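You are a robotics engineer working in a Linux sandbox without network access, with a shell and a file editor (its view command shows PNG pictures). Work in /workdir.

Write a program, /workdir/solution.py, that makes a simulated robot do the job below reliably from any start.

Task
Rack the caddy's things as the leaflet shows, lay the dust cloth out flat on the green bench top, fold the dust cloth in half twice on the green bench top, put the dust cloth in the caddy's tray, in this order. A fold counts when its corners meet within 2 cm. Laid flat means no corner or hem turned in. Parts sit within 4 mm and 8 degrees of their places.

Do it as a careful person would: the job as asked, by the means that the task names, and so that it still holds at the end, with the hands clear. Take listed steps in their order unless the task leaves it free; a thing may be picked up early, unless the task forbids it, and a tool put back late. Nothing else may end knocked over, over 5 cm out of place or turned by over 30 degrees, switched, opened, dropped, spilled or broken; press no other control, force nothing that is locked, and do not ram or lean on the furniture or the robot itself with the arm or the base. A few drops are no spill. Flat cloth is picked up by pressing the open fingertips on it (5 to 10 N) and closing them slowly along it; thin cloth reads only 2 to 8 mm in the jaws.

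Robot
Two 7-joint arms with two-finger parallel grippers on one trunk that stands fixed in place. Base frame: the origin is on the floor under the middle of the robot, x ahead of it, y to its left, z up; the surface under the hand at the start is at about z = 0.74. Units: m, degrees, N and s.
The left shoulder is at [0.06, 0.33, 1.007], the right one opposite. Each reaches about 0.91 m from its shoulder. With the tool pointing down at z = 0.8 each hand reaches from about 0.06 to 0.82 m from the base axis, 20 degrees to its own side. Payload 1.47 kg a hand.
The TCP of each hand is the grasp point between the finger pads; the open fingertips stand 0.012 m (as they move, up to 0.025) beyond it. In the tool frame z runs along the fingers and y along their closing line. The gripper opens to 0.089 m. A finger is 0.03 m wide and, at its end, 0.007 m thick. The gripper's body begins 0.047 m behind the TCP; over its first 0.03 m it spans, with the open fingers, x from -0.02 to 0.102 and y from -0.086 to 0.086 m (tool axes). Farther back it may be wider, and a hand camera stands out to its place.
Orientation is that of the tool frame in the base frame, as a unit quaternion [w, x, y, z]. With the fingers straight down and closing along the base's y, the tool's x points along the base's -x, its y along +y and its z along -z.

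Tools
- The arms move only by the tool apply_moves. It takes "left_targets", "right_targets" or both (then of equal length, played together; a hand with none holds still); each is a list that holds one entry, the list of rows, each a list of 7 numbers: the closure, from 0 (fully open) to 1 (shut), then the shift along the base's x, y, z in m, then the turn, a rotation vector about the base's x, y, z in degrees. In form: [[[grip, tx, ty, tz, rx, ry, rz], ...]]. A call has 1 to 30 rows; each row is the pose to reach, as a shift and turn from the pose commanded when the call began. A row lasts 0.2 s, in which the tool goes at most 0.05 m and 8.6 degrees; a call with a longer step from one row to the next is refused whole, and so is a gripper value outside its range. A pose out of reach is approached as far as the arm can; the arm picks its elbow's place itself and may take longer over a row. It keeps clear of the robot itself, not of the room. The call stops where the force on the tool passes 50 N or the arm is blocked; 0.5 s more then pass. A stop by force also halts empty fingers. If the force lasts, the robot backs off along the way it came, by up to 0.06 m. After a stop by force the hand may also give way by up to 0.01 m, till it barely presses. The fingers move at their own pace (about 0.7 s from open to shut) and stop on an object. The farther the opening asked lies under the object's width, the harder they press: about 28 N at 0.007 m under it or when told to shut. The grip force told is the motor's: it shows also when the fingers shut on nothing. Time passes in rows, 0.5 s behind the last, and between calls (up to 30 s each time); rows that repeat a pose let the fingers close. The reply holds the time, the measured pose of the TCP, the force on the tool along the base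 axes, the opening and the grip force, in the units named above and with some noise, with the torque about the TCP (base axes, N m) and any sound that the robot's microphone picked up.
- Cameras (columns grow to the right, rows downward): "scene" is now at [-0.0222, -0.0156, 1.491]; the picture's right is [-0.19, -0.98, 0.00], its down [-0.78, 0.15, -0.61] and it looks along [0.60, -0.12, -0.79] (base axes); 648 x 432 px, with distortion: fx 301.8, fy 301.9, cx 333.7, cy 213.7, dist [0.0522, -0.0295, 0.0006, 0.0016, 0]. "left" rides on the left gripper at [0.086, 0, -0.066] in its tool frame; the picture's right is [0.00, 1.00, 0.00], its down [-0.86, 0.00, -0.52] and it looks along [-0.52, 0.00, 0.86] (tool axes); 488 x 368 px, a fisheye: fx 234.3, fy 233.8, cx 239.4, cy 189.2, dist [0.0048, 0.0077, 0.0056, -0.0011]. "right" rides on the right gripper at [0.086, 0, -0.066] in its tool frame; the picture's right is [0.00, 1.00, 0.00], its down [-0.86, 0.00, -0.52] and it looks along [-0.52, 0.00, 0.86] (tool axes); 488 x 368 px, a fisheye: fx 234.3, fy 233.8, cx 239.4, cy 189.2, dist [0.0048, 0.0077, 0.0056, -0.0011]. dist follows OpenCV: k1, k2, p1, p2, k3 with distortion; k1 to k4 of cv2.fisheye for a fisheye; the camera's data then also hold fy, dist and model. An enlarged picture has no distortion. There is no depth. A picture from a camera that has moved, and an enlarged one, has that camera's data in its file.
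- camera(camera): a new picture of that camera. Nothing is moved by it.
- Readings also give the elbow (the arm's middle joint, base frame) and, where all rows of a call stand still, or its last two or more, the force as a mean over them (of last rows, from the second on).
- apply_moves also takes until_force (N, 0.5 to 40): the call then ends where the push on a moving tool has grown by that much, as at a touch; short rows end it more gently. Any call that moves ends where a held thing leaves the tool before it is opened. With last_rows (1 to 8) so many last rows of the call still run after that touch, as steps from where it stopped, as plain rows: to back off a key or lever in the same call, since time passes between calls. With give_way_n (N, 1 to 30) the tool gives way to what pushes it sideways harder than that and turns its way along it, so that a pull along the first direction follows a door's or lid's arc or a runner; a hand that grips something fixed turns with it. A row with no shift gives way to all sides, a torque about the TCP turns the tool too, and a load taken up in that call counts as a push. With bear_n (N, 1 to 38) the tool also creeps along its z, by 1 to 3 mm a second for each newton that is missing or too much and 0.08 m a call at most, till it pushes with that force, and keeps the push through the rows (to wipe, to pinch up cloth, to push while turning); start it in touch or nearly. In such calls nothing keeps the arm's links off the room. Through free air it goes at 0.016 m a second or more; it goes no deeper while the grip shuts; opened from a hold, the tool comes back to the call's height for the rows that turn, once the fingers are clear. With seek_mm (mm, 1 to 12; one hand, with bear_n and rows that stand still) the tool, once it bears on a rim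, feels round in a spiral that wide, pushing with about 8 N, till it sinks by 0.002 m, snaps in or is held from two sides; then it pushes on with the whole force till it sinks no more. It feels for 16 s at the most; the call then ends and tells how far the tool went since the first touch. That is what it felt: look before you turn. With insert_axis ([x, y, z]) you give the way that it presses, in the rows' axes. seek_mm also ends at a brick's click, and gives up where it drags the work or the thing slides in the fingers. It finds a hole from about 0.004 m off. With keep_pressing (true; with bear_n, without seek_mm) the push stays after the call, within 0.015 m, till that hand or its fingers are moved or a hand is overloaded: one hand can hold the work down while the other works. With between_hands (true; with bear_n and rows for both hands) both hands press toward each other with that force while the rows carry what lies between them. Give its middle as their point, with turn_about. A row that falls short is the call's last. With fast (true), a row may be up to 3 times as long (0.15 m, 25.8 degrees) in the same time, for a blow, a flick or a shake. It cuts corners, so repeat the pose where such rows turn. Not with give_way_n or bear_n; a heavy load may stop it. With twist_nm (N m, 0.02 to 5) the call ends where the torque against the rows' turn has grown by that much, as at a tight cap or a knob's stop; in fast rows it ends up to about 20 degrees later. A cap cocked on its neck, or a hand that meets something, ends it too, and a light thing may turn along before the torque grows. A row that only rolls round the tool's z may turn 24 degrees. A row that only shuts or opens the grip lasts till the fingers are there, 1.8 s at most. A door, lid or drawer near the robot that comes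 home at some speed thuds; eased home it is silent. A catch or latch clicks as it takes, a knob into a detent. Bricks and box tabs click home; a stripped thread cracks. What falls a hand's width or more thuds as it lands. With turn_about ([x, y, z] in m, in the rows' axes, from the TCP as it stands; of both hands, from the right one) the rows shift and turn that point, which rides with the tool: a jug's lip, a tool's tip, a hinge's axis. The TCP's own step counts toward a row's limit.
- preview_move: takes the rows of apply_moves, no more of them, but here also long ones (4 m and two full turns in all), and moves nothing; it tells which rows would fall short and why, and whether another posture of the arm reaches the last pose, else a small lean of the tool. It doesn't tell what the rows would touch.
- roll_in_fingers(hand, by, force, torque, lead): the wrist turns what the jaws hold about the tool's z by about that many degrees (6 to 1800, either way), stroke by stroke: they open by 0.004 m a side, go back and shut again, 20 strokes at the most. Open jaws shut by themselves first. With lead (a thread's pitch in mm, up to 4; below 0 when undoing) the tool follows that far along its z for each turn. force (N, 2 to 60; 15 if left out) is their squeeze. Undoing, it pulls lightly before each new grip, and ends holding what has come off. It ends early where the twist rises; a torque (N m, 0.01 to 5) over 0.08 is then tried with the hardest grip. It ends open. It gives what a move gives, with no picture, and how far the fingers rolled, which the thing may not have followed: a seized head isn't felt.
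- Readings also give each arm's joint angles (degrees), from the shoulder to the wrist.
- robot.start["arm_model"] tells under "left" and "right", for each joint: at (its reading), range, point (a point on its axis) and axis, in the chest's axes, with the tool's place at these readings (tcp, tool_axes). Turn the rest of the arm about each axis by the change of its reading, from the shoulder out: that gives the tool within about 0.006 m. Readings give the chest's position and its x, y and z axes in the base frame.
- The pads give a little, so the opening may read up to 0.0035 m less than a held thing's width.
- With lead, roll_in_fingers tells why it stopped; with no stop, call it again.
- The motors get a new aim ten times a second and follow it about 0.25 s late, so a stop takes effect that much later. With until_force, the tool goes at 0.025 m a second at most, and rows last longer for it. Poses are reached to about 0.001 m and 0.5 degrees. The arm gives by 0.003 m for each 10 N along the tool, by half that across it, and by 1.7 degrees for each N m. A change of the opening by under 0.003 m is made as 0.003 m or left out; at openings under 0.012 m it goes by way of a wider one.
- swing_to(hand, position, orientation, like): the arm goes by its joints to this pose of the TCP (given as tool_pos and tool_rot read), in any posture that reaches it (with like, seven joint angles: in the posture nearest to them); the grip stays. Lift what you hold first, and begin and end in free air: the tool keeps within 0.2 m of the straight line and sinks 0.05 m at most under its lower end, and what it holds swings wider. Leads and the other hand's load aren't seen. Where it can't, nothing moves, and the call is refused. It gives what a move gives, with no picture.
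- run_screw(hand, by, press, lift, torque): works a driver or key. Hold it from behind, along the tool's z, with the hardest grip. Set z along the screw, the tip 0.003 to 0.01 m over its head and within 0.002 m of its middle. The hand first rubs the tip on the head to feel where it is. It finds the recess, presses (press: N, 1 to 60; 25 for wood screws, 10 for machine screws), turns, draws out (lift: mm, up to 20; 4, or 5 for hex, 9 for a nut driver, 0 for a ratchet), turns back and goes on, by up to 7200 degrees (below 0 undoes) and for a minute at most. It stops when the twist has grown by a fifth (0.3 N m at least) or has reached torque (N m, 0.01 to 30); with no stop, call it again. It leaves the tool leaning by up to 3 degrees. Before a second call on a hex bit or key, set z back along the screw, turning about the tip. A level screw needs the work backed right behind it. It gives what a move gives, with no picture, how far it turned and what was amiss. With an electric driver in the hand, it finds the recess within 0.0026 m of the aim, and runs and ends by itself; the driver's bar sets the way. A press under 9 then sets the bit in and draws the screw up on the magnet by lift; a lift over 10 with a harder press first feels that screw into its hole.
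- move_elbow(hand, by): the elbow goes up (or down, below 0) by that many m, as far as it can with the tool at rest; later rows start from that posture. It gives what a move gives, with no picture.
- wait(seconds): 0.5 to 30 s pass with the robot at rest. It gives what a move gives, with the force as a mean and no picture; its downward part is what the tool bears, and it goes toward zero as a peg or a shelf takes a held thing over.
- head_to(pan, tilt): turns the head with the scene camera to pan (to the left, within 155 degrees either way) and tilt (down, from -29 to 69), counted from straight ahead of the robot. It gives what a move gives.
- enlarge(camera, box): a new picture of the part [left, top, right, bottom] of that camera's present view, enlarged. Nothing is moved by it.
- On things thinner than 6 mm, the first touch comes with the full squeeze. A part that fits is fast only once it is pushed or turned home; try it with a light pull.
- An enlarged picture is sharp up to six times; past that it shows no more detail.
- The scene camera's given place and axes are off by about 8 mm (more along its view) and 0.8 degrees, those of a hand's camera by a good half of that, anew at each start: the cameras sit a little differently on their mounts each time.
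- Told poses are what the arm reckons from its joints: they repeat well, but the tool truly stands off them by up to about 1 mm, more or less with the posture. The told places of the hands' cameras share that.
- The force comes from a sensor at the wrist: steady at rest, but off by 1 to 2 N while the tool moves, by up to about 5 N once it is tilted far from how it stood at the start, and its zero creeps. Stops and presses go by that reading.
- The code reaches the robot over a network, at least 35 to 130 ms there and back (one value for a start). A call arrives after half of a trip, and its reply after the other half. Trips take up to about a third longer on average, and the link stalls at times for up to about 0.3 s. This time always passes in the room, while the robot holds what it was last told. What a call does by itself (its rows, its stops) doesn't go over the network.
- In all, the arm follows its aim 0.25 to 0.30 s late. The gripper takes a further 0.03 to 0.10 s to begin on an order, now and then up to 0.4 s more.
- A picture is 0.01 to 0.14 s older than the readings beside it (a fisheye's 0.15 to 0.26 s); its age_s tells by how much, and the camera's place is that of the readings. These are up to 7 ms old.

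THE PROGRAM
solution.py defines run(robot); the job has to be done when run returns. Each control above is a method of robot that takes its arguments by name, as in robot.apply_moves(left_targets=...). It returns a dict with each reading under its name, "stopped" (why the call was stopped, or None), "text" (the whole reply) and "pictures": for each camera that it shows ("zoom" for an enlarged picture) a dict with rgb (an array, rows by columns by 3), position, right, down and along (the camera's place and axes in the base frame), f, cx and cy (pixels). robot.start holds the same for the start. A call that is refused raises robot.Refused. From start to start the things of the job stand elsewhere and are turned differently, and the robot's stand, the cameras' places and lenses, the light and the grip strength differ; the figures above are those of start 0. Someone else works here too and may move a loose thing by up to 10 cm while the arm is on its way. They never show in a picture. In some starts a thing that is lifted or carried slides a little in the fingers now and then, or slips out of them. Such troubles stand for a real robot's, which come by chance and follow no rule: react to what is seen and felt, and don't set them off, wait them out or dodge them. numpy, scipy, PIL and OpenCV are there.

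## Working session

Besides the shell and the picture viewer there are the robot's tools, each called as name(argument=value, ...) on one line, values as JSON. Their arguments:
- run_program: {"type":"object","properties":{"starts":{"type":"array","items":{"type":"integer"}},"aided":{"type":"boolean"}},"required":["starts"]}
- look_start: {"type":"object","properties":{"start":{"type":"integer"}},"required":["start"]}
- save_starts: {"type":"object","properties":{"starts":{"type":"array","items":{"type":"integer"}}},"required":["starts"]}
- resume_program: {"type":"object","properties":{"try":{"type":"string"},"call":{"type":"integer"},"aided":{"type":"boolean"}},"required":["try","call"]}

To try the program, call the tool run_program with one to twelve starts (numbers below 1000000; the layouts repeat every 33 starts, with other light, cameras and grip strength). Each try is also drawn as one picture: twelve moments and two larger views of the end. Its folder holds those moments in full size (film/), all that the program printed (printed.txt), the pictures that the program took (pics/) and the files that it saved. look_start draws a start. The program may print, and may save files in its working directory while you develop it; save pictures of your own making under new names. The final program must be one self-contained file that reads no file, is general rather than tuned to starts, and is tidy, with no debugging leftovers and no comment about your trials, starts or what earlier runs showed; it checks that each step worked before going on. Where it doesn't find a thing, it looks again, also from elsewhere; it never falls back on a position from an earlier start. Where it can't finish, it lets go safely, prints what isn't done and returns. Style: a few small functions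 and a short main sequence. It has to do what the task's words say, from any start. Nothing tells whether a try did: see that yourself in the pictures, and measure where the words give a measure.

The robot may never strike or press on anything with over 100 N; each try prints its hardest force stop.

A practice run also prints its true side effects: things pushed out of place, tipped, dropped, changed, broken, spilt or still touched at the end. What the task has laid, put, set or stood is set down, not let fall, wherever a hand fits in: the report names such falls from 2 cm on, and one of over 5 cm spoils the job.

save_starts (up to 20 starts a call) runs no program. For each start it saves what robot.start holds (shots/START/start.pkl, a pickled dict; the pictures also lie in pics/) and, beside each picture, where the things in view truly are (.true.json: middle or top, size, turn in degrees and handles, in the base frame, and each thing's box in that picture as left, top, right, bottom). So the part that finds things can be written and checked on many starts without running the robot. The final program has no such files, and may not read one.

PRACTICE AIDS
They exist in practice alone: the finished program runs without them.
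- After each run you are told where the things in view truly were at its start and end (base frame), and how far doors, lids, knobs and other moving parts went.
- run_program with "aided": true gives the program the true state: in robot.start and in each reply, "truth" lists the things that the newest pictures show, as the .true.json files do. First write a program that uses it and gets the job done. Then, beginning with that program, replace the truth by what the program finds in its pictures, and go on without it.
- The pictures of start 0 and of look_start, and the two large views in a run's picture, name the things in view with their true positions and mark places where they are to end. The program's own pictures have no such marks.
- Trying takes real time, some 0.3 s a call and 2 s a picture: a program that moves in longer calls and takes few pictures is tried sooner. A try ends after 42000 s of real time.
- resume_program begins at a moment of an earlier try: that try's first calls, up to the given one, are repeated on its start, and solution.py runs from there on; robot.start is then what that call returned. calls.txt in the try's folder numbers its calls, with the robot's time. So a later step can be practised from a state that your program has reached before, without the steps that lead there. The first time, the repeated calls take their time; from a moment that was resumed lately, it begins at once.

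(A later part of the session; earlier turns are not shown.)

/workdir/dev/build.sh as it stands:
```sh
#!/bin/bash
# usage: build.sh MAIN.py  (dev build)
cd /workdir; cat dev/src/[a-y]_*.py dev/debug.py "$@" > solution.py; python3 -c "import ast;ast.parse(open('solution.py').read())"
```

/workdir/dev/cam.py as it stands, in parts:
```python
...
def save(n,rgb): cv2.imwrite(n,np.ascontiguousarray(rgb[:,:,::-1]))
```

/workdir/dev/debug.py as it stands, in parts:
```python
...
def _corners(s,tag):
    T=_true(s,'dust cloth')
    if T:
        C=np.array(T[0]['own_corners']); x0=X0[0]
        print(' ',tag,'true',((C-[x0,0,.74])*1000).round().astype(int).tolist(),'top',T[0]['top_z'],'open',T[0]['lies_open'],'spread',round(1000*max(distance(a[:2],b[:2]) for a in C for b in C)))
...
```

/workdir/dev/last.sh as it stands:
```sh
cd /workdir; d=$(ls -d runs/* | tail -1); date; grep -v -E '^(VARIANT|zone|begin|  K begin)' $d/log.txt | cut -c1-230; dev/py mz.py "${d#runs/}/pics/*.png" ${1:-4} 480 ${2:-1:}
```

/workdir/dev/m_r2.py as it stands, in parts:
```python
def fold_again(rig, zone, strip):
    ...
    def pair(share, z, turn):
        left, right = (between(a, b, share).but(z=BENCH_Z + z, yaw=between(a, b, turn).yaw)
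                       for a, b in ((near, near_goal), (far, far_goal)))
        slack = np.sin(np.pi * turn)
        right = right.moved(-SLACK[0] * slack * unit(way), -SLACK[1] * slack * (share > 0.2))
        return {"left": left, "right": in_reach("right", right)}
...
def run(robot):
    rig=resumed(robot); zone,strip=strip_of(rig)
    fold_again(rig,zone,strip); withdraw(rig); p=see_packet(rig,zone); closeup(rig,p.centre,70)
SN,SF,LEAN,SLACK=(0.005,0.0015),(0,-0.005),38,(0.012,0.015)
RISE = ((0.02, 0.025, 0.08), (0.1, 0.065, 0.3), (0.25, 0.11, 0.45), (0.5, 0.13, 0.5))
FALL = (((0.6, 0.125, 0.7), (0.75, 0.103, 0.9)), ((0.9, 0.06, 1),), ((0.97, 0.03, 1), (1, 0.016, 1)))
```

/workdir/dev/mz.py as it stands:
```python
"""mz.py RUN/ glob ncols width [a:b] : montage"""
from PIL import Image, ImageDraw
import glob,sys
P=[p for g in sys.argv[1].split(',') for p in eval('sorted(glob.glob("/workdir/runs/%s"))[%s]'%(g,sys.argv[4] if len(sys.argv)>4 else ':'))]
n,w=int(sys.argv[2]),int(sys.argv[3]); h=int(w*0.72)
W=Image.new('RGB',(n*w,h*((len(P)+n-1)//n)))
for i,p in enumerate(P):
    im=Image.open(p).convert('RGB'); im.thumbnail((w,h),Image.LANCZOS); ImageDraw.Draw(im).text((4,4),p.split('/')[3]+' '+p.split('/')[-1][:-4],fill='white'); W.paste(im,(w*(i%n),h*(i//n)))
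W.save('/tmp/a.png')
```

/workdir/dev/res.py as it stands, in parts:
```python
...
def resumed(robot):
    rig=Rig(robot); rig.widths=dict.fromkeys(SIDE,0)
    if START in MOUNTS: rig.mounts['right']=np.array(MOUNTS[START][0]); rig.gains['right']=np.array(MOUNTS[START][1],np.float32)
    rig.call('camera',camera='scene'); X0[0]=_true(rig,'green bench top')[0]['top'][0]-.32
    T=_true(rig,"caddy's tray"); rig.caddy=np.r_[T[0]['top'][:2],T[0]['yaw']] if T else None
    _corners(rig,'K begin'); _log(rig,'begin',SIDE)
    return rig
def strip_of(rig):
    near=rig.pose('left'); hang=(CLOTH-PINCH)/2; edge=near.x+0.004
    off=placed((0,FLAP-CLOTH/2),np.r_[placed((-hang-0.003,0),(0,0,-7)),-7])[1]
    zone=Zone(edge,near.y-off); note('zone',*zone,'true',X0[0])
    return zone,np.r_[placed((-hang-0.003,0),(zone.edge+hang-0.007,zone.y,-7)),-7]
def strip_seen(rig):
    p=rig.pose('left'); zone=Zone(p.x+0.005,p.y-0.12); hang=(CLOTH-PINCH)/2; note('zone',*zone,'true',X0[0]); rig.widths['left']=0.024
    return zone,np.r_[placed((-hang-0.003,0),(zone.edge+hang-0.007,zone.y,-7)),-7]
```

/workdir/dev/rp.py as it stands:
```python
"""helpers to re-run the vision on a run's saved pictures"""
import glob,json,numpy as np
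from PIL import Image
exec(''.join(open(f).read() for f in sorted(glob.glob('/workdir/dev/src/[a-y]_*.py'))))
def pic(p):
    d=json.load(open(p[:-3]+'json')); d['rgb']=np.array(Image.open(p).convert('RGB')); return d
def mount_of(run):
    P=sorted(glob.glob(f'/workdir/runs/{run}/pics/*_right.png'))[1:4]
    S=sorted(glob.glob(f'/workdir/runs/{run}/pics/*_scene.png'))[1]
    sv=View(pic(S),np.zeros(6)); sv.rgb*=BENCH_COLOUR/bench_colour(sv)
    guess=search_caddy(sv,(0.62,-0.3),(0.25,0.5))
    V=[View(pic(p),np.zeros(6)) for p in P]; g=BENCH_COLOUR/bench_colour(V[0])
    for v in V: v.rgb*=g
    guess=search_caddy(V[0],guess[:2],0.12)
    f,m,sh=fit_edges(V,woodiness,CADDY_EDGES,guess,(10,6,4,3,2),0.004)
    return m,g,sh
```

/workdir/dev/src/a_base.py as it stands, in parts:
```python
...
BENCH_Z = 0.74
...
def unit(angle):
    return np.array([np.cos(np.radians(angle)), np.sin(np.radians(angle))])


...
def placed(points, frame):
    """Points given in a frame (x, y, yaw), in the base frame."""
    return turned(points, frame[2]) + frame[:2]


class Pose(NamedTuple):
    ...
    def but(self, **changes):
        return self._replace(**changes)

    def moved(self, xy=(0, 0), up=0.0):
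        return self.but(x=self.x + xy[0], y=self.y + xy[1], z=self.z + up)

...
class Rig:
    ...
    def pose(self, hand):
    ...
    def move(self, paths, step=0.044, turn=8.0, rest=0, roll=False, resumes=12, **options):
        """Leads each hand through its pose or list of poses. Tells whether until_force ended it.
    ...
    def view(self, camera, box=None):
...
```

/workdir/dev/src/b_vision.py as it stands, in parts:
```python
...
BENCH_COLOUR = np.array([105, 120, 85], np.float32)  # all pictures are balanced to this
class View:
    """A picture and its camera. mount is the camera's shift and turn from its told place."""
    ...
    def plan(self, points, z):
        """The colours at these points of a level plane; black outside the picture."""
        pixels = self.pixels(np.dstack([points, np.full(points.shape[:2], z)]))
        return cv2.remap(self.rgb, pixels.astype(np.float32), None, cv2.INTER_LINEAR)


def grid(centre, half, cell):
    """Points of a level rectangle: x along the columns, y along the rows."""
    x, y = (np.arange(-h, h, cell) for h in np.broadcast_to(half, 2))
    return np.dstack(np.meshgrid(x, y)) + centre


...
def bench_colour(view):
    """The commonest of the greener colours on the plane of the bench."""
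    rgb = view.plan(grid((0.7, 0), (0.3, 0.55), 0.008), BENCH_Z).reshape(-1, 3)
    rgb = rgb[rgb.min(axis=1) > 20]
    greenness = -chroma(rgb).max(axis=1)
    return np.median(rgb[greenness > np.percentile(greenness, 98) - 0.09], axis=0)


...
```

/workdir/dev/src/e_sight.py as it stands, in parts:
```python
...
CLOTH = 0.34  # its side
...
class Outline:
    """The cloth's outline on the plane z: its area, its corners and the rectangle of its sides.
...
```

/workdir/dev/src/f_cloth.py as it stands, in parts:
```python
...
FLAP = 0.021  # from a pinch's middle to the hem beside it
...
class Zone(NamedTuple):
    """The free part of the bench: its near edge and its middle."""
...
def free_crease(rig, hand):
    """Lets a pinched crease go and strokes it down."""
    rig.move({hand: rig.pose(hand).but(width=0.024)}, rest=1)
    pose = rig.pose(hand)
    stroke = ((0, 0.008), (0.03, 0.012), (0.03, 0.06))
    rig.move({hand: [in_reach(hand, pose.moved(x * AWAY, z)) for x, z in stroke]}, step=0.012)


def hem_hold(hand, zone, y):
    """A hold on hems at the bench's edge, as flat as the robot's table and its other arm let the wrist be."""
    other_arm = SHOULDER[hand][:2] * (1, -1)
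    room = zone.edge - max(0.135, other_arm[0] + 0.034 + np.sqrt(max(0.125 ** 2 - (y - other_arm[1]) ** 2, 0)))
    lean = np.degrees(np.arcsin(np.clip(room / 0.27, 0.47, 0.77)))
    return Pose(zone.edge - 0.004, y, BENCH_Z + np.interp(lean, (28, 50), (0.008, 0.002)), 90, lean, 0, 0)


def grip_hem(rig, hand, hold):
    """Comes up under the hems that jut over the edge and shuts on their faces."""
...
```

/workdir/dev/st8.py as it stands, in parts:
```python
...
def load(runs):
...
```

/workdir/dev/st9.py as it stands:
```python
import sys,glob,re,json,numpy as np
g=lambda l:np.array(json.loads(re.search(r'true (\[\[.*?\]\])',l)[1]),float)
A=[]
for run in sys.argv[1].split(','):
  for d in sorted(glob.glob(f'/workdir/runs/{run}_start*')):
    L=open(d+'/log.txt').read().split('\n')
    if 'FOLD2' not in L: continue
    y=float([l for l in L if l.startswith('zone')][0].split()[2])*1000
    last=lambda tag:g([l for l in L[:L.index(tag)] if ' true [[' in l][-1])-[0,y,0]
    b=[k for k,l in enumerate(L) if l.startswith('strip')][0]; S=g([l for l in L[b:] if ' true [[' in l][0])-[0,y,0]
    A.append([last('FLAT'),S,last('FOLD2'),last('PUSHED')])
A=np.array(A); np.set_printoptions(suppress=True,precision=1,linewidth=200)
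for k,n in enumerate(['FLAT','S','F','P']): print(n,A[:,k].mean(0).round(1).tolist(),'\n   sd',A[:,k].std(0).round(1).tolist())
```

```bash
cd /workdir; for r in 035_start397 036_start429 037_start467; do grep -h -E 'near_goal = |far_goal = ' runs/$r/solution.py | cut -c1-110; grep -h -A1 'middles = ' runs/$r/solution.py | head -1 | cut -c60-160; done; cat dev/m_036.py | head -12 | cut -c1-200; dev/py st9.py 035,036,037
cat > dev/l.py <<'E'
import sys,glob,re,json,numpy as np
sys.argv=['']; from st8 import load
R=[r for r in load(['035','036','037']) if '476' not in r['s']]
X=[];Y=[];G=[]
for r in R:
    L=open('/workdir/runs/'+r['s'].replace('/','_start')+'/log.txt').read().split('\n')
    z=[l for l in L if l.startswith('zone')][0].split()
    S,F,I=r['S'],r['F'],r['I']; e=(float(z[1])-float(z[4]))*1000; y=1000*float(z[2])
    X.append([S[1,0]-e,S[2,0]-e,S[0,1]-y,S[1,1]-y,S[2,1]-y,S[3,1]-y]); G.append(r['s'][:3]+(r['v'] if r['s'][:3]=='036' else ''))
    Y.append([*((F[2]+F[3]-F[0]-F[1])/2)[:2],*((I[2]+I[3]-I[0]-I[1])/2)[:2]])
X,Y,G=np.array(X),np.array(Y),np.array(G); np.set_printoptions(suppress=True,precision=2,linewidth=200)
print('X mean',X.mean(0),'sd',X.std(0))
for g in set(G):
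    print(g,Y[G==g].mean(0),X[G==g].mean(0)); X[G==g]-=X[G==g].mean(0); Y[G==g]-=Y[G==g].mean(0)
print('sd',Y.std(0))
for name,cols,k in (('Fx',[0,1],0),('Fx',[0,1,2,4],0),('Fy',[2,4],1),('Fy',[0,1,2,4],1),('Ix',[0,1],2),('Iy',[2,4],3),('Iy',[0,1,2,4],3)):
    b=np.linalg.lstsq(X[:,cols],Y[:,k],rcond=None)[0]; print(name,cols,b,(Y[:,k]-X[:,cols]@b).std().round(2))
E
dev/py l.py
```

```text
    near_goal = Pose(*mirrored(near, (0.006, 0.004)), 270 + 2 * way, *min(near.lean_x, 38) * unit(2 * way), 0)
    far_goal = Pose(*mirrored(far, (0, -0.005)), far.yaw - 180, width=0)
corner(FAR, side)) / 2 - 0.0035 * AWAY
    near_goal = Pose(*mirrored(near, (0.004, 0.0035)), 270 + 2 * way, *min(near.lean_x, 38) * unit(2 * way), 0
    far_goal = Pose(*mirrored(far, (0, -0.005)), far.yaw - 180, width=0)
corner(FAR, side)) / 2 - 0.0035 * AWAY
    near_goal = Pose(*mirrored(near, (0.005, 0.0005)), 270 + 2 * way, *min(near.lean_x, 38) * unit(2 * way), 0
    far_goal = Pose(*mirrored(far, (0, -0.005)), far.yaw - 180, width=0)
corner(FAR, side)) / 2 - 0.0035 * AWAY

STARTS=[429+k for k in (0,5,11,12,13,14,15,20,22,26,29,32)]
K=STARTS.index(START) if START in STARTS else 0
DRAW_AT=(0,0.055)[K%2]; VARIANT='PQ'[K%2]
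def look(rig,tag):
    rig.call('enlarge',camera='scene',box=[100,100,548,400]); _corners(rig,'K '+tag)
_fo=follow
def follow(rig,pairs,**k):
    if sys._getframe(1).f_code.co_name!='fold_again': return _fo(rig,pairs,**k)
    if len(pairs)==4: _fo(rig,pairs,**k); look(rig,'s0.5')
    else: _fo(rig,pairs[:3],**k); look(rig,'s0.9'); _fo(rig,pairs[3:],**k); look(rig,'s1')
_gh=grip_hem
FLAT [[348.9, 170.1, 1.0], [6.9, 160.4, 1.0], [9.2, -174.4, 1.1], [349.7, -168.2, 1.3]] 
   sd [[2.8, 2.1, 0.0], [2.8, 3.9, 0.0], [2.1, 4.0, 0.3], [1.8, 2.0, 0.6]]
S [[14.1, 191.1, 1.0], [11.5, 181.2, 2.8], [-27.3, -151.5, -2.5], [-26.1, -148.1, -5.4]] 
   sd [[2.7, 2.1, 0.0], [2.4, 2.6, 0.4], [3.0, 3.0, 1.7], [3.0, 2.5, 2.5]]
F [[11.3, 192.8, 1.0], [8.8, 182.8, 2.8], [7.3, 186.2, 6.0], [14.8, 189.2, 7.7]] 
   sd [[3.8, 4.2, 0.0], [2.9, 3.3, 0.4], [5.8, 4.2, 3.4], [4.8, 3.2, 2.5]]
P [[-19.6, 190.4, -1.2], [-21.8, 180.2, 0.6], [-23.4, 185.3, 3.3], [-17.1, 188.5, 6.2]] 
   sd [[3.9, 4.1, 2.9], [3.9, 3.4, 3.0], [3.1, 5.3, 2.9], [3.5, 4.2, 2.0]]
X mean [  10.69  -28.66  191.    181.46 -151.17 -148.29] sd [1.65 2.16 1.95 2.13 2.12 2.26]
035 [1.75 1.29 3.71 6.29] [  11.    -28.92  190.92  181.33 -151.08 -148.42]
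036Q [1.58 3.42 2.75 7.25] [   9.67  -28.67  190.25  180.25 -152.42 -149.42]
036P [0.58 0.   2.75 4.75] [  11.33  -27.5   191.    181.33 -151.17 -148.17]
037 [-0.86 -2.73  1.95  0.73] [  10.55  -29.    191.5   182.32 -150.59 -147.59]
sd [3.91 3.72 3.9  4.31]
Fx [0, 1] [-0.74  0.74] 3.16
Fx [0, 1, 2, 4] [-1.05  0.82  0.55 -0.07] 3.07
Fy [2, 4] [-0.37 -0.96] 2.82
Fy [0, 1, 2, 4] [-0.59 -0.11 -0.24 -0.75] 2.76
Ix [0, 1] [-0.59  0.89] 3.06
Iy [2, 4] [-0.54 -0.47] 3.93
Iy [0, 1, 2, 4] [-0.38  0.18 -0.34 -0.34] 3.88
```

```bash
cd /workdir; cat > dev/l.py <<'E'
import sys,glob,re,json,numpy as np
g=lambda l:np.array(json.loads(re.search(r'true (\[\[.*?\]\])',l)[1]),float)
A=[]
for run in ['027','028','029','031','032','033','034','035','036','037']:
  for d in sorted(glob.glob(f'/workdir/runs/{run}_start*')):
    try:
        L=open(d+'/log.txt').read().split('\n')
        b=[k for k,l in enumerate(L) if l.startswith('strip')][0]
        p=[k for k,l in enumerate(L[:b]) if l.startswith('pinched')][-1]
        C=g([l for l in L[:p] if ' true [[' in l][-1]); S=g([l for l in L[b:] if ' true [[' in l][0])
        x0=float([l for l in L if l.startswith('zone')][0].split()[4])
        P={h:np.array(json.loads(re.search(h+r':(\[.*?\])',L[p])[1]))*1000-[x0*1000,0,0] for h in 'lr'}
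        W=[float(x)*1000 for x in re.findall(r' w([\d.]+)',L[p])]
        lean=[json.loads(x) for x in re.findall(r'\] (\[.*?\]) F',L[p])]
        A.append([int(run),int(d.split('start')[1]),P['l'][0]-(C[0,0]+C[1,0])/2,S[0,0]-S[1,0],P['r'][0]-(C[2,0]+C[3,0])/2,S[3,0]-S[2,0],S[2,0],S[1,0],*W,lean[1][1],x0*1000,C[3,0]-C[2,0]])
    except Exception as e: pass
A=np.array(A); np.set_printoptions(suppress=True,precision=1,linewidth=200)
for r in np.unique(A[:,0]): B=A[A[:,0]==r]; print(int(r),len(B),np.median(B[:,2:8],0),B[:,2:8].std(0))
print('outliers'); print(A[(abs(A[:,3]-2)>3.5)|(abs(A[:,5]-2)>3.5)])
for a,b in ((2,3),(4,5),(4,6),(2,7)):
    k=abs(A[:,b]-np.median(A[:,b]))<8; print(a,b,np.polyfit(A[k,a],A[k,b],1).round(2),np.corrcoef(A[k,a],A[k,b])[0,1].round(2))
E
dev/py l.py
```

```text
27 11 [ -1.5   2.   -2.1   1.  -27.   10. ] [1.7 1.5 1.6 1.6 3.1 2.4]
28 9 [  0.2   3.   -1.2   1.  -27.   12. ] [2.1 1.4 0.9 1.2 2.6 2.2]
29 11 [  0.2   2.   -2.2   2.  -28.   11. ] [1.4 0.8 1.3 1.8 1.6 2.6]
32 12 [ -1.3   3.   -1.4   1.  -27.   12. ] [1.6 1.  1.8 1.8 2.8 1.4]
33 12 [ -0.7   2.   -1.7   0.  -28.   12.5] [1.3 1.4 1.3 1.4 2.2 2. ]
34 12 [ -2.    3.   -2.2   1.5 -29.   12. ] [1.5 1.4 1.7 1.2 1.9 1.8]
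35 12 [ -2.2   3.   -3.4   2.  -28.   12. ] [1.6 1.4 1.2 1.6 2.  1.8]
36 12 [ -2.1   3.   -2.5   2.  -27.5  12.5] [1.8 1.  1.7 1.6 2.6 2.5]
37 12 [ -2.6   2.   -2.3   1.5 -28.5  11. ] [1.5 2.  1.6 6.  4.  2.7]
outliers
[[ 27.  108.   -0.4   3.    0.4  -2.  -21.   15.    2.5   2.5   0.  401.  338. ]
 [ 27.  109.   -2.7   6.   -2.3   3.  -32.    9.    2.4   2.4   0.  401.  342. ]
 [ 29.   71.   -1.5   1.   -2.4  -2.  -29.    9.    3.2   2.4   0.  351.  339. ]
 [ 32.  224.   -2.7   3.   -1.6  -2.  -25.   14.    2.4   2.4  -0.  401.  339. ]
 [ 33.  248.   -0.5   0.   -2.7  -3.  -23.   10.    3.2   2.3  -0.  501.  340. ]
 [ 34.  289.   -2.8   6.   -2.    4.  -27.   12.    2.4   2.4  -0.  501.  341. ]
 [ 37.  476.   -1.1   9.   -4.5 -19.  -16.    5.    2.3   2.3   0.  251.  338. ]]
2 3 [0.1 2.5] 0.07
4 5 [-0.2  0.9] -0.19
4 6 [  0.3 -27. ] 0.2
2 7 [ 0.3 12.2] 0.25
```

```bash
cd /workdir; grep begin runs/041*/log.txt | tail -1 | cut -c1-260; cat > dev/l.py <<'E'
import sys,glob,re,json,numpy as np
sys.argv=['']; from st8 import load,sp
R=[r for r in load(['034','035','036','037']) if '476' not in r['s'] and 'H' in r and r['v']!='B']
SP={'034':(6,5),'035':(6,4),'036':(4,3.5),'037':(5,.5)}
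np.set_printoptions(suppress=True,precision=1,linewidth=200)
print(len(R))
for k in 'FI':
  print(k)
  for sx in (0,1,2,3,4,5):
    row=[]
    for sy in (-1,0.5,2,3.5):
        v=[]
        for r in R:
            C=r[k].copy(); C[2:,:2]+=np.subtract((sx,sy),SP[r['s'][:3]]); v.append(sp(C))
        v=np.array(v); row.append('%4.1f/%4.1f/%d/%d'%(v.mean(),v.max(),(v>17).sum(),(v>20).sum()))
    print(sx,*row,sep='   ')
E
dev/py l.py
```

```text
begin t=394.9 l:[0.3984, 0.0292, 1.0451] [-0.0, 12.0, 0.0] F[0.2, -0.2, -0.3] T[0.05, 0.01, 0.01] w0.0888 g0.0 r:[0.5244, -0.2349, 0.7523] [83.0, 0.0, -0.0] F[-0.2, -0.3, 0.6] T[0.02, 0.01, 0.02] w0.0024 g26.9 
41
F
0   16.9/27.2/20/9   16.2/26.0/16/6   15.6/24.9/13/6   15.3/23.8/10/4
1   16.5/26.7/16/6   15.7/25.5/15/6   15.1/24.3/11/4   14.8/23.2/8/3
2   16.0/26.2/16/6   15.3/25.0/12/5   14.7/23.8/7/4   14.5/22.7/7/2
3   15.7/25.8/12/6   14.9/24.5/10/4   14.4/23.3/7/2   14.3/22.2/7/2
4   15.4/25.4/11/5   14.6/24.1/8/3   14.2/22.9/7/2   14.3/21.7/6/2
5   15.2/25.0/11/4   14.4/23.7/7/2   14.2/22.5/7/2   14.2/21.2/6/2
I
0   14.0/23.7/6/2   14.2/22.7/8/3   14.8/21.8/7/3   15.5/22.9/12/5
1   13.9/23.0/6/1   14.2/22.0/7/1   14.7/21.3/9/3   15.5/22.8/12/5
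2   13.8/22.3/7/1   14.2/21.2/7/1   14.7/21.2/8/3   15.4/22.7/13/4
3   13.9/21.6/7/1   14.2/20.5/7/1   14.8/21.1/8/3   15.5/22.6/13/4
4   14.0/21.0/6/1   14.3/19.9/8/0   14.9/21.1/9/3   15.6/22.6/13/4
5   14.1/20.4/7/1   14.5/20.1/9/1   15.0/21.3/10/3   15.7/22.6/16/5
```

```bash
cd /workdir; cat > dev/l.py <<'E'
import sys,glob,re,json,numpy as np
g=lambda l:np.array(json.loads(re.search(r'true (\[\[.*?\]\])',l)[1]),float)
np.set_printoptions(suppress=True,precision=1,linewidth=200)
A=[]
def feats(C):
    u=(C[0]+C[1]-C[2]-C[3])[:2]/2; v=(C[0]+C[3]-C[1]-C[2])[:2]/2
    d=lambda a,b:np.linalg.norm(C[a]-C[b])
    return [u@v/np.linalg.norm(u),d(1,2),d(0,3),d(0,1),d(2,3),(C[1,1]+C[2,1])/2,(C[0,1]+C[3,1])/2]
for run in ['032','033','034','035','036','037']:
  for d in sorted(glob.glob(f'/workdir/runs/{run}_start*')):
        L=open(d+'/log.txt').read().split('\n')
        if 'FLAT' not in L or L[0].endswith('S') or L.count('taut')>1: continue
        y=float([l for l in L if l.startswith('zone')][0].split()[2])*1000
        t=L.index('taut'); T=[g(l)-[0,y,0] for l in L[t:L.index('FLAT')] if ' true [[' in l]
        b=[k for k,l in enumerate(L) if l.startswith('strip')][0]; S=g([l for l in L[b:] if ' true [[' in l][0])
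        A.append([*feats(T[0]),*feats(T[-1]),S[0,1]-S[1,1],S[3,1]-S[2,1],np.linalg.norm(S[1]-S[2]),np.linalg.norm(S[0]-S[3])])
A=np.array(A); print(len(A)); print('shear near far left right ynear yfar')
print(np.median(A[:,:7],0),A[:,:7].std(0)); print(A[:,7:14].mean(0),A[:,7:14].std(0)); print(A[:,14:].mean(0),A[:,14:].std(0))
k=abs(A[:,0]-np.median(A[:,0]))<15
print(np.corrcoef(np.c_[A[k][:,[0,7]],A[k,14]+A[k,15],A[k,8],A[k,16]].T).round(2)*10)
E
dev/py l.py; grep -A8 '^taut' runs/035_start397/log.txt | cut -c1-160;  grep -B3 '^taut' runs/035_start397/log.txt | cut -c1-260
```

```text
68
shear near far left right ynear yfar
[  7.1 326.  341.  283.3 285.4  -2.5   1.3] [6.8 4.6 0.6 2.4 8.2 3.4 8.2]
[  6.2 334.8 338.3 342.2 340.7  -7.3   1. ] [1.9 1.5 1.1 1.3 1.3 3.6 1.4]
[  9.5   2.9 335.  341.7] [1.3 1.7 1.5 0.5]
[[10.   4.3  4.1  0.1  2.3]
 [ 4.3 10.   7.   1.6  2.5]
 [ 4.1  7.  10.   0.8  2. ]
 [ 0.1  1.6  0.8 10.   7.7]
 [ 2.3  2.5  2.   7.7 10. ]]
taut
seen t 310.8 c [124.  -6.] size [259. 330.] yaw 0.4 area 0.743 dent 81
   true [[261, 176, 1], [-15, 159, -70], [-18, -166, -69], [259, -165, 1]] top 0.746 open 0.83 spread 441
seen t 335.2 c [174.  -9.] size [334. 331.] yaw 0.0 area 0.965 dent 12
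   true [[352, 168, 1], [10, 161, 1], [7, -174, 1], [348, -169, 1]] top 0.747 open 1.0 spread 486
FLAT
pinched t=352.7 l:[0.5768, 0.1432, 0.7647] [-90.0, 0.0, 0.0] F[0.1, -0.1, -0.6] T[0.01, 0.02, 0.01] w0.0028 g12.2 r:[0.5751, -0.1485, 0.7661] [90.0, -0.0, -0.0]
strip [ 0.0691  0.0038 -9.353 ] size [162. 332.] corners [ 12. 186.] [ -29. -180.]
  peek true [[10, 189, 1], [9, 179, 3], [-28, -154, -2], [-26, -151, -4]] top 0.768 open 0.51 spread 345
foot [ 0.408 -0.031]
zone 0.401 0.0 true 0.401
pinched t=281.2 l:[0.537, 0.4361, 0.7704] [86.0, -0.0, -0.0] F[0.5, 0.0, -0.3] T[0.0, 0.09, -0.01] w0.0028 g2.8 r:[0.4921, 0.2725, 0.7748] [86.0, 2.0, 30.0] F[-0.3, -0.6, -0.4] T[0.1, -0.06, -0.03] w0.0028 g27.8 
taut
```

```bash
cd /workdir; cat > dev/l.py <<'E'
from rp import *
import re,sys
g=lambda l:np.array(json.loads(re.search(r'true (\[\[.*?\]\])',l)[1]),float)
np.set_printoptions(suppress=True,precision=1,linewidth=200)
ims=[];A=[]
for run in ['035','036','037']:
  for d in sorted(glob.glob(f'/workdir/runs/{run}_start*')):
    L=open(d+'/log.txt').read().split('\n')
    z=[l for l in L if l.startswith('zone')][0].split(); zone=Zone(float(z[1]),float(z[2])); x0=float(z[4])
    b=[k for k,l in enumerate(L) if l.startswith('strip')][0]; S=g([l for l in L[b:] if ' true [[' in l][0])
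    for p in sorted(glob.glob(d+'/pics/*_zoom.json'))[::-1]:
        j=json.load(open(p))
        if abs(j['position'][1]-zone.y-0.12)<0.012 and abs(j['position'][0]-zone.edge-0.06)<0.02 and j['position'][2]<1.2: break
    v=View(pic(p[:-4]+'png'),np.zeros(6)); v.rgb*=BENCH_COLOUR/bench_colour(v)
    o=Outline(v,(zone.edge + 0.08, zone.y + 0.02), (0.14, 0.2), BENCH_Z + 0.002)
    P=grid((zone.edge + 0.08, zone.y + 0.02), (0.14, 0.22),0.001); im=v.plan(P,0.742).clip(0,255).astype(np.uint8)
    for q in ((o.rim-P[0,0])*1000).round().astype(int)[::4]: im[q[1],q[0]]=255
    ims.append(np.rot90(im[::-1],1)[:, ::1])
    def side(k,at,sign,w=0.012):
        return np.median([(sign*o.rim[abs(o.rim[:,1-k]-at-s)<0.002,k]).max()*sign for s in np.linspace(-w,w,5)])
    A.append([1000*(side(0,zone.y+0.155,-1)-x0)-S[1,0],1000*(side(0,zone.y-0.125,-1)-x0)-S[2,0],1000*side(1,zone.edge+0.035,1)-S[0,1],1000*side(1,zone.edge+0.02,-1)-S[2,1]])
A=np.array(A); print(np.median(A,0),A.std(0)); D=np.c_[A[:,0]-A[:,1],A[:,2]-A[:,3],A[:,2]+A[:,3]]; print(D.T,D.std(0))
Image.fromarray(np.vstack([np.hstack(ims[k:k+4]) for k in (0,12,24)])).save('/tmp/a.png')
E
dev/py l.py
```

```text
[-1.  0. -5. -6.] [3.5 4.9 3.7 4.6]
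[[ -1.   -1.   -3.   -4.   -3.   -3.    0.   -1.   -2.    2.   -1.   -4.   -5.    0.    2.   -6.   -2.    0.   -2.   -2.   -1.    2.   -1.   -3.   -2.    1.   -3.   -1.   17.    0.   -2.   -2.
   -3.   -4.    4.    0. ]
 [ -1.    4.    0.    7.    3.    6.    0.    4.    1.    7.   10.    6.    7.   -6.    6.    2.    0.   -1.   -5.   -7.    6.    1.    5.   10.    5.   -3.    6.    9.    2.    1.   -3.   -5.
   -4.    7.   10.    1. ]
 [ -9.  -14.   -6.  -11.4 -15.    4.  -14.  -18.   -7.  -21.  -18.   -5.6 -17.   -7.4 -18.    0.  -12.  -13.   -1.   -4.6  -8.   -7.   -5.  -24.  -10.  -25.   -8.  -21.   -8.  -13.  -15.8  -9.
   -6.   -5.   -1.2  -1. ]] [3.7 4.7 6.9]
```

View /tmp/a.png

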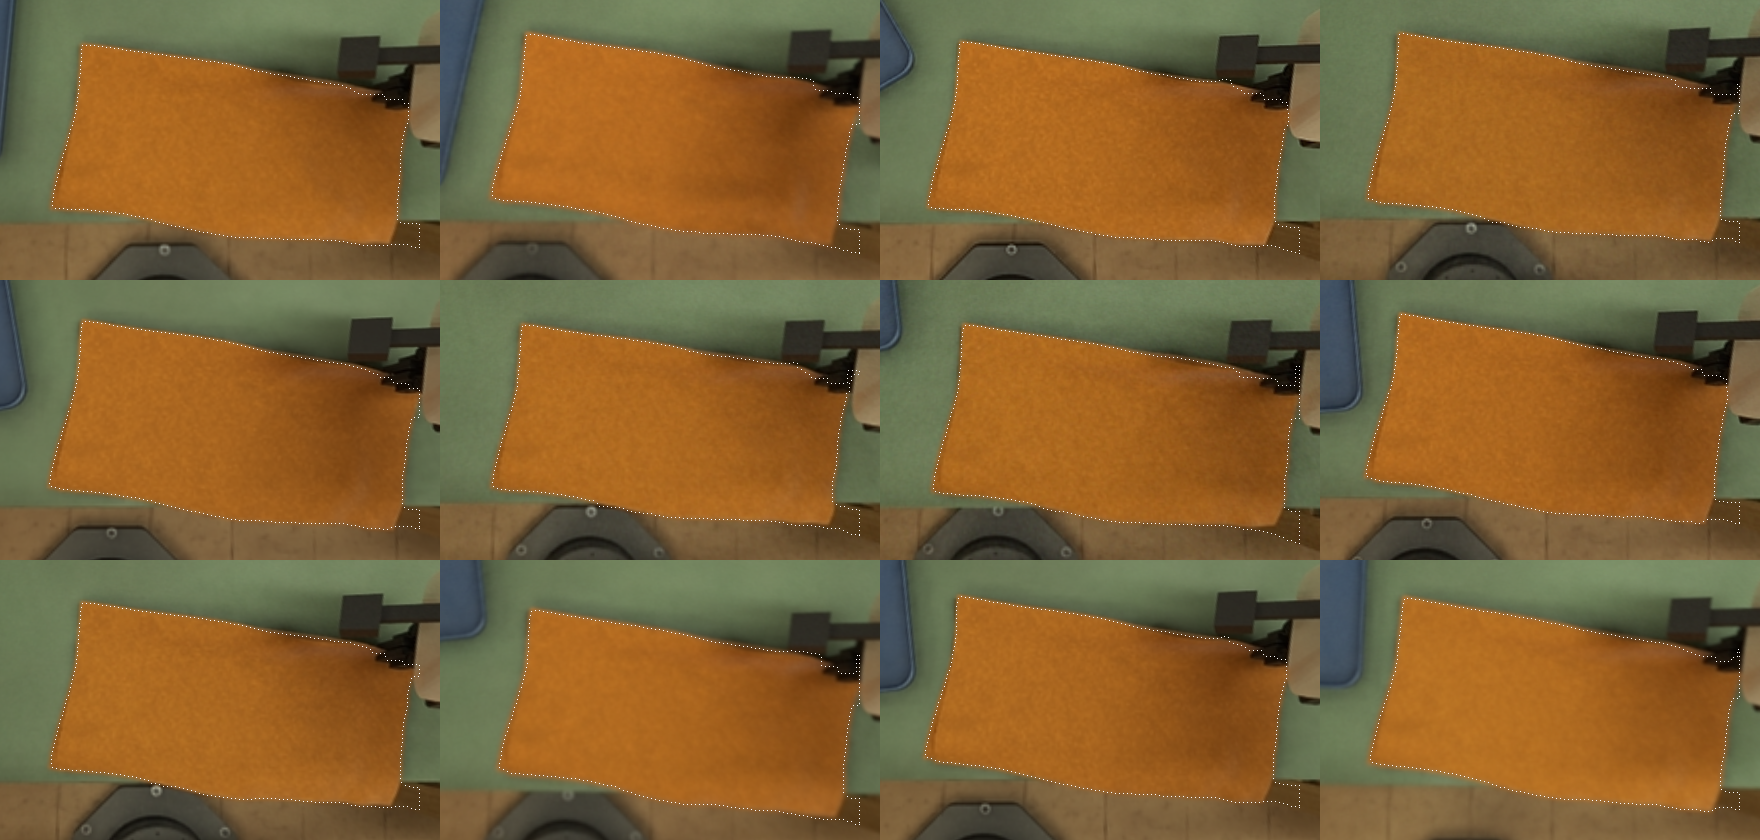

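```bash
cd /workdir; cat > dev/l.py <<'E'
import sys,glob,re,json,numpy as np
g=lambda l:np.array(json.loads(re.search(r'true (\[\[.*?\]\])',l)[1]),float)
np.set_printoptions(suppress=True,precision=2,linewidth=200)
A=[]
for run in ['033','034','035','036','037']:
  for d in sorted(glob.glob(f'/workdir/runs/{run}_start*')):
        L=open(d+'/log.txt').read().split('\n')
        if 'FLAT' not in L or L[0].endswith('S') or L[0].endswith('L'): continue
        z=[l for l in L if l.startswith('zone')][0].split(); y=float(z[2])*1000; x0=float(z[4])*1000; e=float(z[1])*1000-x0
        b=[k for k,l in enumerate(L) if l.startswith('strip')][0]
        p=[k for k,l in enumerate(L[:b]) if l.startswith('pinched')][-1]
        C=g([l for l in L[:p] if ' true [[' in l][-1])-[0,y,0]; S=g([l for l in L[b:] if ' true [[' in l][0])-[e,y,0]
        s=[l for l in L[:p] if l.startswith('seen')][-1]; v=[float(x) for x in re.findall(r'-?\d+\.?\d*',s)]
        P={h:np.array(json.loads(re.search(h+r':(\[.*?\])',L[p])[1]))*1000-[x0,y,0] for h in 'lr'}
        pm=(P['l'][1]+P['r'][1])/2
        A.append([pm-(v[2]-y),pm-C[:,1].mean(),P['l'][1]-P['r'][1],v[4],v[5],(C[1,1]+C[2,1])/2-pm,S[:,1].mean(),(S[0,1]+S[3,1])/2,(S[1,1]+S[2,1])/2,S[1,0]-S[2,0],S[1,0],S[2,0]])
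A=np.array(A); print(len(A)); N='pm-seen pm-true span size yaw ynear Sy Sy03 Sy12 S12x c1x c2x'.split(); C=np.corrcoef(A.T)
for k,n in enumerate(N): print(n.ljust(8),'%.1f %.1f'%(A[:,k].mean(),A[:,k].std()),C[k,6:])
for cols in ([0],[1],[0,5],[0,4]):
  for t in (6,):
    X=np.c_[A[:,cols],np.ones(len(A))]; b=np.linalg.lstsq(X,A[:,t],rcond=None)[0]; print(cols,N[t],b,(A[:,t]-X@b).std().round(2))
E
dev/py l.py
```

```text
52
pm-seen  6.3 0.6 [-0.05 -0.07 -0.02  0.12  0.04 -0.14]
pm-true  0.0 1.3 [-0.62 -0.57 -0.61 -0.02 -0.08 -0.03]
span     291.4 1.2 [ 0.4   0.31  0.44  0.27  0.33 -0.12]
size     332.0 1.0 [ 0.25  0.14  0.34  0.1   0.17 -0.01]
yaw      0.3 0.5 [ 0.19  0.13  0.23  0.18  0.23 -0.07]
ynear    -4.2 2.1 [ 0.31  0.17  0.42 -0.06  0.01  0.1 ]
Sy       18.4 1.9 [ 1.    0.95  0.94  0.65  0.6  -0.45]
Sy03     21.6 2.1 [ 0.95  1.    0.77  0.65  0.54 -0.5 ]
Sy12     15.3 1.9 [ 0.94  0.77  1.    0.57  0.59 -0.34]
S12x     39.7 3.0 [ 0.65  0.65  0.57  1.    0.74 -0.83]
c1x      11.0 1.7 [ 0.6   0.54  0.59  0.74  1.   -0.25]
c2x      -28.7 2.1 [-0.45 -0.5  -0.34 -0.83 -0.25  1.  ]
[0] Sy [-0.16 19.43] 1.85
[1] Sy [-0.88 18.46] 1.45
[0, 5] Sy [ 0.13  0.28 18.77] 1.76
[0, 4] Sy [-0.34  0.87 20.37] 1.81
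```

```bash
cd /workdir; python3 - <<'E'
s=open('dev/m_r2.py').read()
s=s.replace("rig=resumed(robot); zone,strip=strip_of(rig)","""rig=resumed(robot)
    if rig.pose('left').z>0.9: zone,strip=strip_seen(rig); grip_hem(rig, "left", hem_hold("left", zone, placed((0, FLAP - CLOTH / 2), strip)[1]))
    else: zone,strip=strip_of(rig)""")
s=s.replace("""right = right.moved(-SLACK[0] * slack * unit(way), -SLACK[1] * slack * (share > 0.2))""","""right = right.moved(-SLACK[0] * slack * unit(way), -SLACK[1] * slack * (share > 0.2)+DZ*(share>.95))""")
s+="DZ=0\n"
s=s.replace("FALL = (((0.6, 0.125, 0.7), (0.75, 0.103, 0.9)), ((0.9, 0.06, 1),), ((0.97, 0.03, 1), (1, 0.016, 1)))","FALL = (((0.6, 0.125, 0.7), (0.75, 0.103, 0.9), (0.9, 0.06, 1), (0.97, 0.03, 1), (1, 0.016, 1)),)")
open('dev/m_r2.py','w').write(s)
E
cat > dev/v.py <<'E'
SN,SF,DZ=(0.007,0.0015),(0.003,-0.005),-0.008
FALL = (((0.6, 0.125, 0.7), (0.75, 0.103, 0.9), (0.9, 0.06, 1), (0.97, 0.033, 1), (1, 0.02, 1)),)
def release(rig,way):
    opened=rig.pose('left').but(width=0.014); back=-unit(way)
    rig.move({'left':opened},rest=1); rig.view('left'); _corners(rig,'K opened')
    rig.move({'left':opened.moved(0.02*back)},step=0.01); rig.view('left'); _corners(rig,'K half')
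    rig.move({'left':[opened.moved(x*back,z) for x,z in ((0.035,0),(0.04,0.02),(0.04,0.06))]},step=0.01); rig.view('left'); _corners(rig,'K free')
    free_crease(rig, "right")
E
dev/build.sh dev/res.py dev/m_r2.py dev/v.py
```

```text
(no output)
```

resume_program(try="038_start999", call=214, aided=true)

```text
start 999: the program ran to its end; ended at 434 s after 24 calls; force stops 0; side effects: none; picture: runs/043_start999/film.png
truly, at the start (base frame, m): blue tester pot middle [0.617, -0.567, 0.774], turned 76.0 degrees; green tester pot middle [0.475, -0.532, 0.774], turned 76.0 degrees; red tester pot middle [0.51, -0.39, 0.774], turned 76.0 degrees; roller sleeve middle [0.581, -0.407, 0.796], turned -14.0 degrees; roller sleeve middle [0.652, -0.425, 0.796], turned -14.0 degrees; yellow edging tape middle [0.524, -0.469, 0.758], turned -14.0 degrees; purple edging tape middle [0.603, -0.488, 0.758], turned -14.0 degrees; sanding sponge middle [0.546, -0.549, 0.783], turned -104.0 degrees; dust cloth middle [0.708, 0.27, 0.757], its own corners [[0.775, 0.411, 0.745], [0.58, 0.331, 0.745], [0.626, 0.132, 0.755], [0.84, 0.211, 0.745]], 43% lying open; green bench top top [0.721, -0.07, 0.74], turned -90.0 degrees; caddy's tray top [0.564, -0.478, 0.746], turned -14.0 degrees; paint caddy middle [0.577, -0.423, 0.775], turned -14.0 degrees; cloth tray middle [0.709, 0.268, 0.748], turned -69.0 degrees
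truly, at the end (base frame, m): blue tester pot middle [0.528, -0.399, 0.774], turned -13.0 degrees; green tester pot middle [0.596, -0.416, 0.774], turned -2.0 degrees; red tester pot middle [0.666, -0.433, 0.774], turned 54.0 degrees; roller sleeve middle [0.523, -0.341, 0.816], turned -13.0 degrees; roller sleeve middle [0.697, -0.384, 0.816], turned -12.0 degrees; yellow edging tape middle [0.576, -0.352, 0.778], turned 33.0 degrees; purple edging tape middle [0.577, -0.353, 0.802], turned 4.0 degrees; sanding sponge middle [0.638, -0.368, 0.783], turned -14.0 degrees; dust cloth middle [0.491, 0.012, 0.745], its own corners [[0.415, 0.099, 0.741], [0.414, 0.091, 0.743], [0.426, 0.089, 0.744], [0.432, 0.096, 0.749]], 26% lying open; green bench top top [0.721, -0.07, 0.74], turned -90.0 degrees; caddy's tray top [0.562, -0.56, 0.746], turned -14.0 degrees
```

```bash
cd /workdir; dev/last.sh 4 1:
```

```text
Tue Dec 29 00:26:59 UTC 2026
hem t=407.8 l:[0.403, -0.2217, 0.7465] [90.0, 51.0, -0.0] F[2.4, -0.5, 5.7] T[0.17, -0.31, 0.12] w0.0032 g26.9 
  K s1 true [[15, 99, 1], [13, 90, 3], [35, 92, 38], [42, 93, 31]] top 0.778 open 0.25 spread 29
 t=415.7 l:[0.4449, 0.0688, 0.7608] [-104.0, 37.0, -10.0] F[0.3, -0.9, -0.9] T[0.09, -0.12, 0.05] w0.0029 g26.7 r:[0.5641, 0.0459, 0.7524] [-97.0, 0.0, -0.0] F[-0.2, -0.3, 0.3] T[0.02, 0.03, 0.03] w0.0024 g26.1 
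  K opened true [[15, 99, 1], [13, 90, 3], [33, 92, 31], [41, 95, 23]] top 0.772 open 0.25 spread 28
  K half true [[14, 99, 1], [12, 90, 3], [22, 94, 23], [31, 96, 16]] top 0.769 open 0.25 spread 20
  K free true [[14, 99, 1], [13, 91, 3], [24, 89, 4], [31, 95, 9]] top 0.768 open 0.25 spread 18
seen t 433.5 c [91. 10.] size [162. 157.] yaw -6.8 area 0.225 dent 183
   true [[14, 99, 1], [13, 91, 3], [25, 89, 4], [31, 96, 9]] top 0.767 open 0.26 spread 19
```

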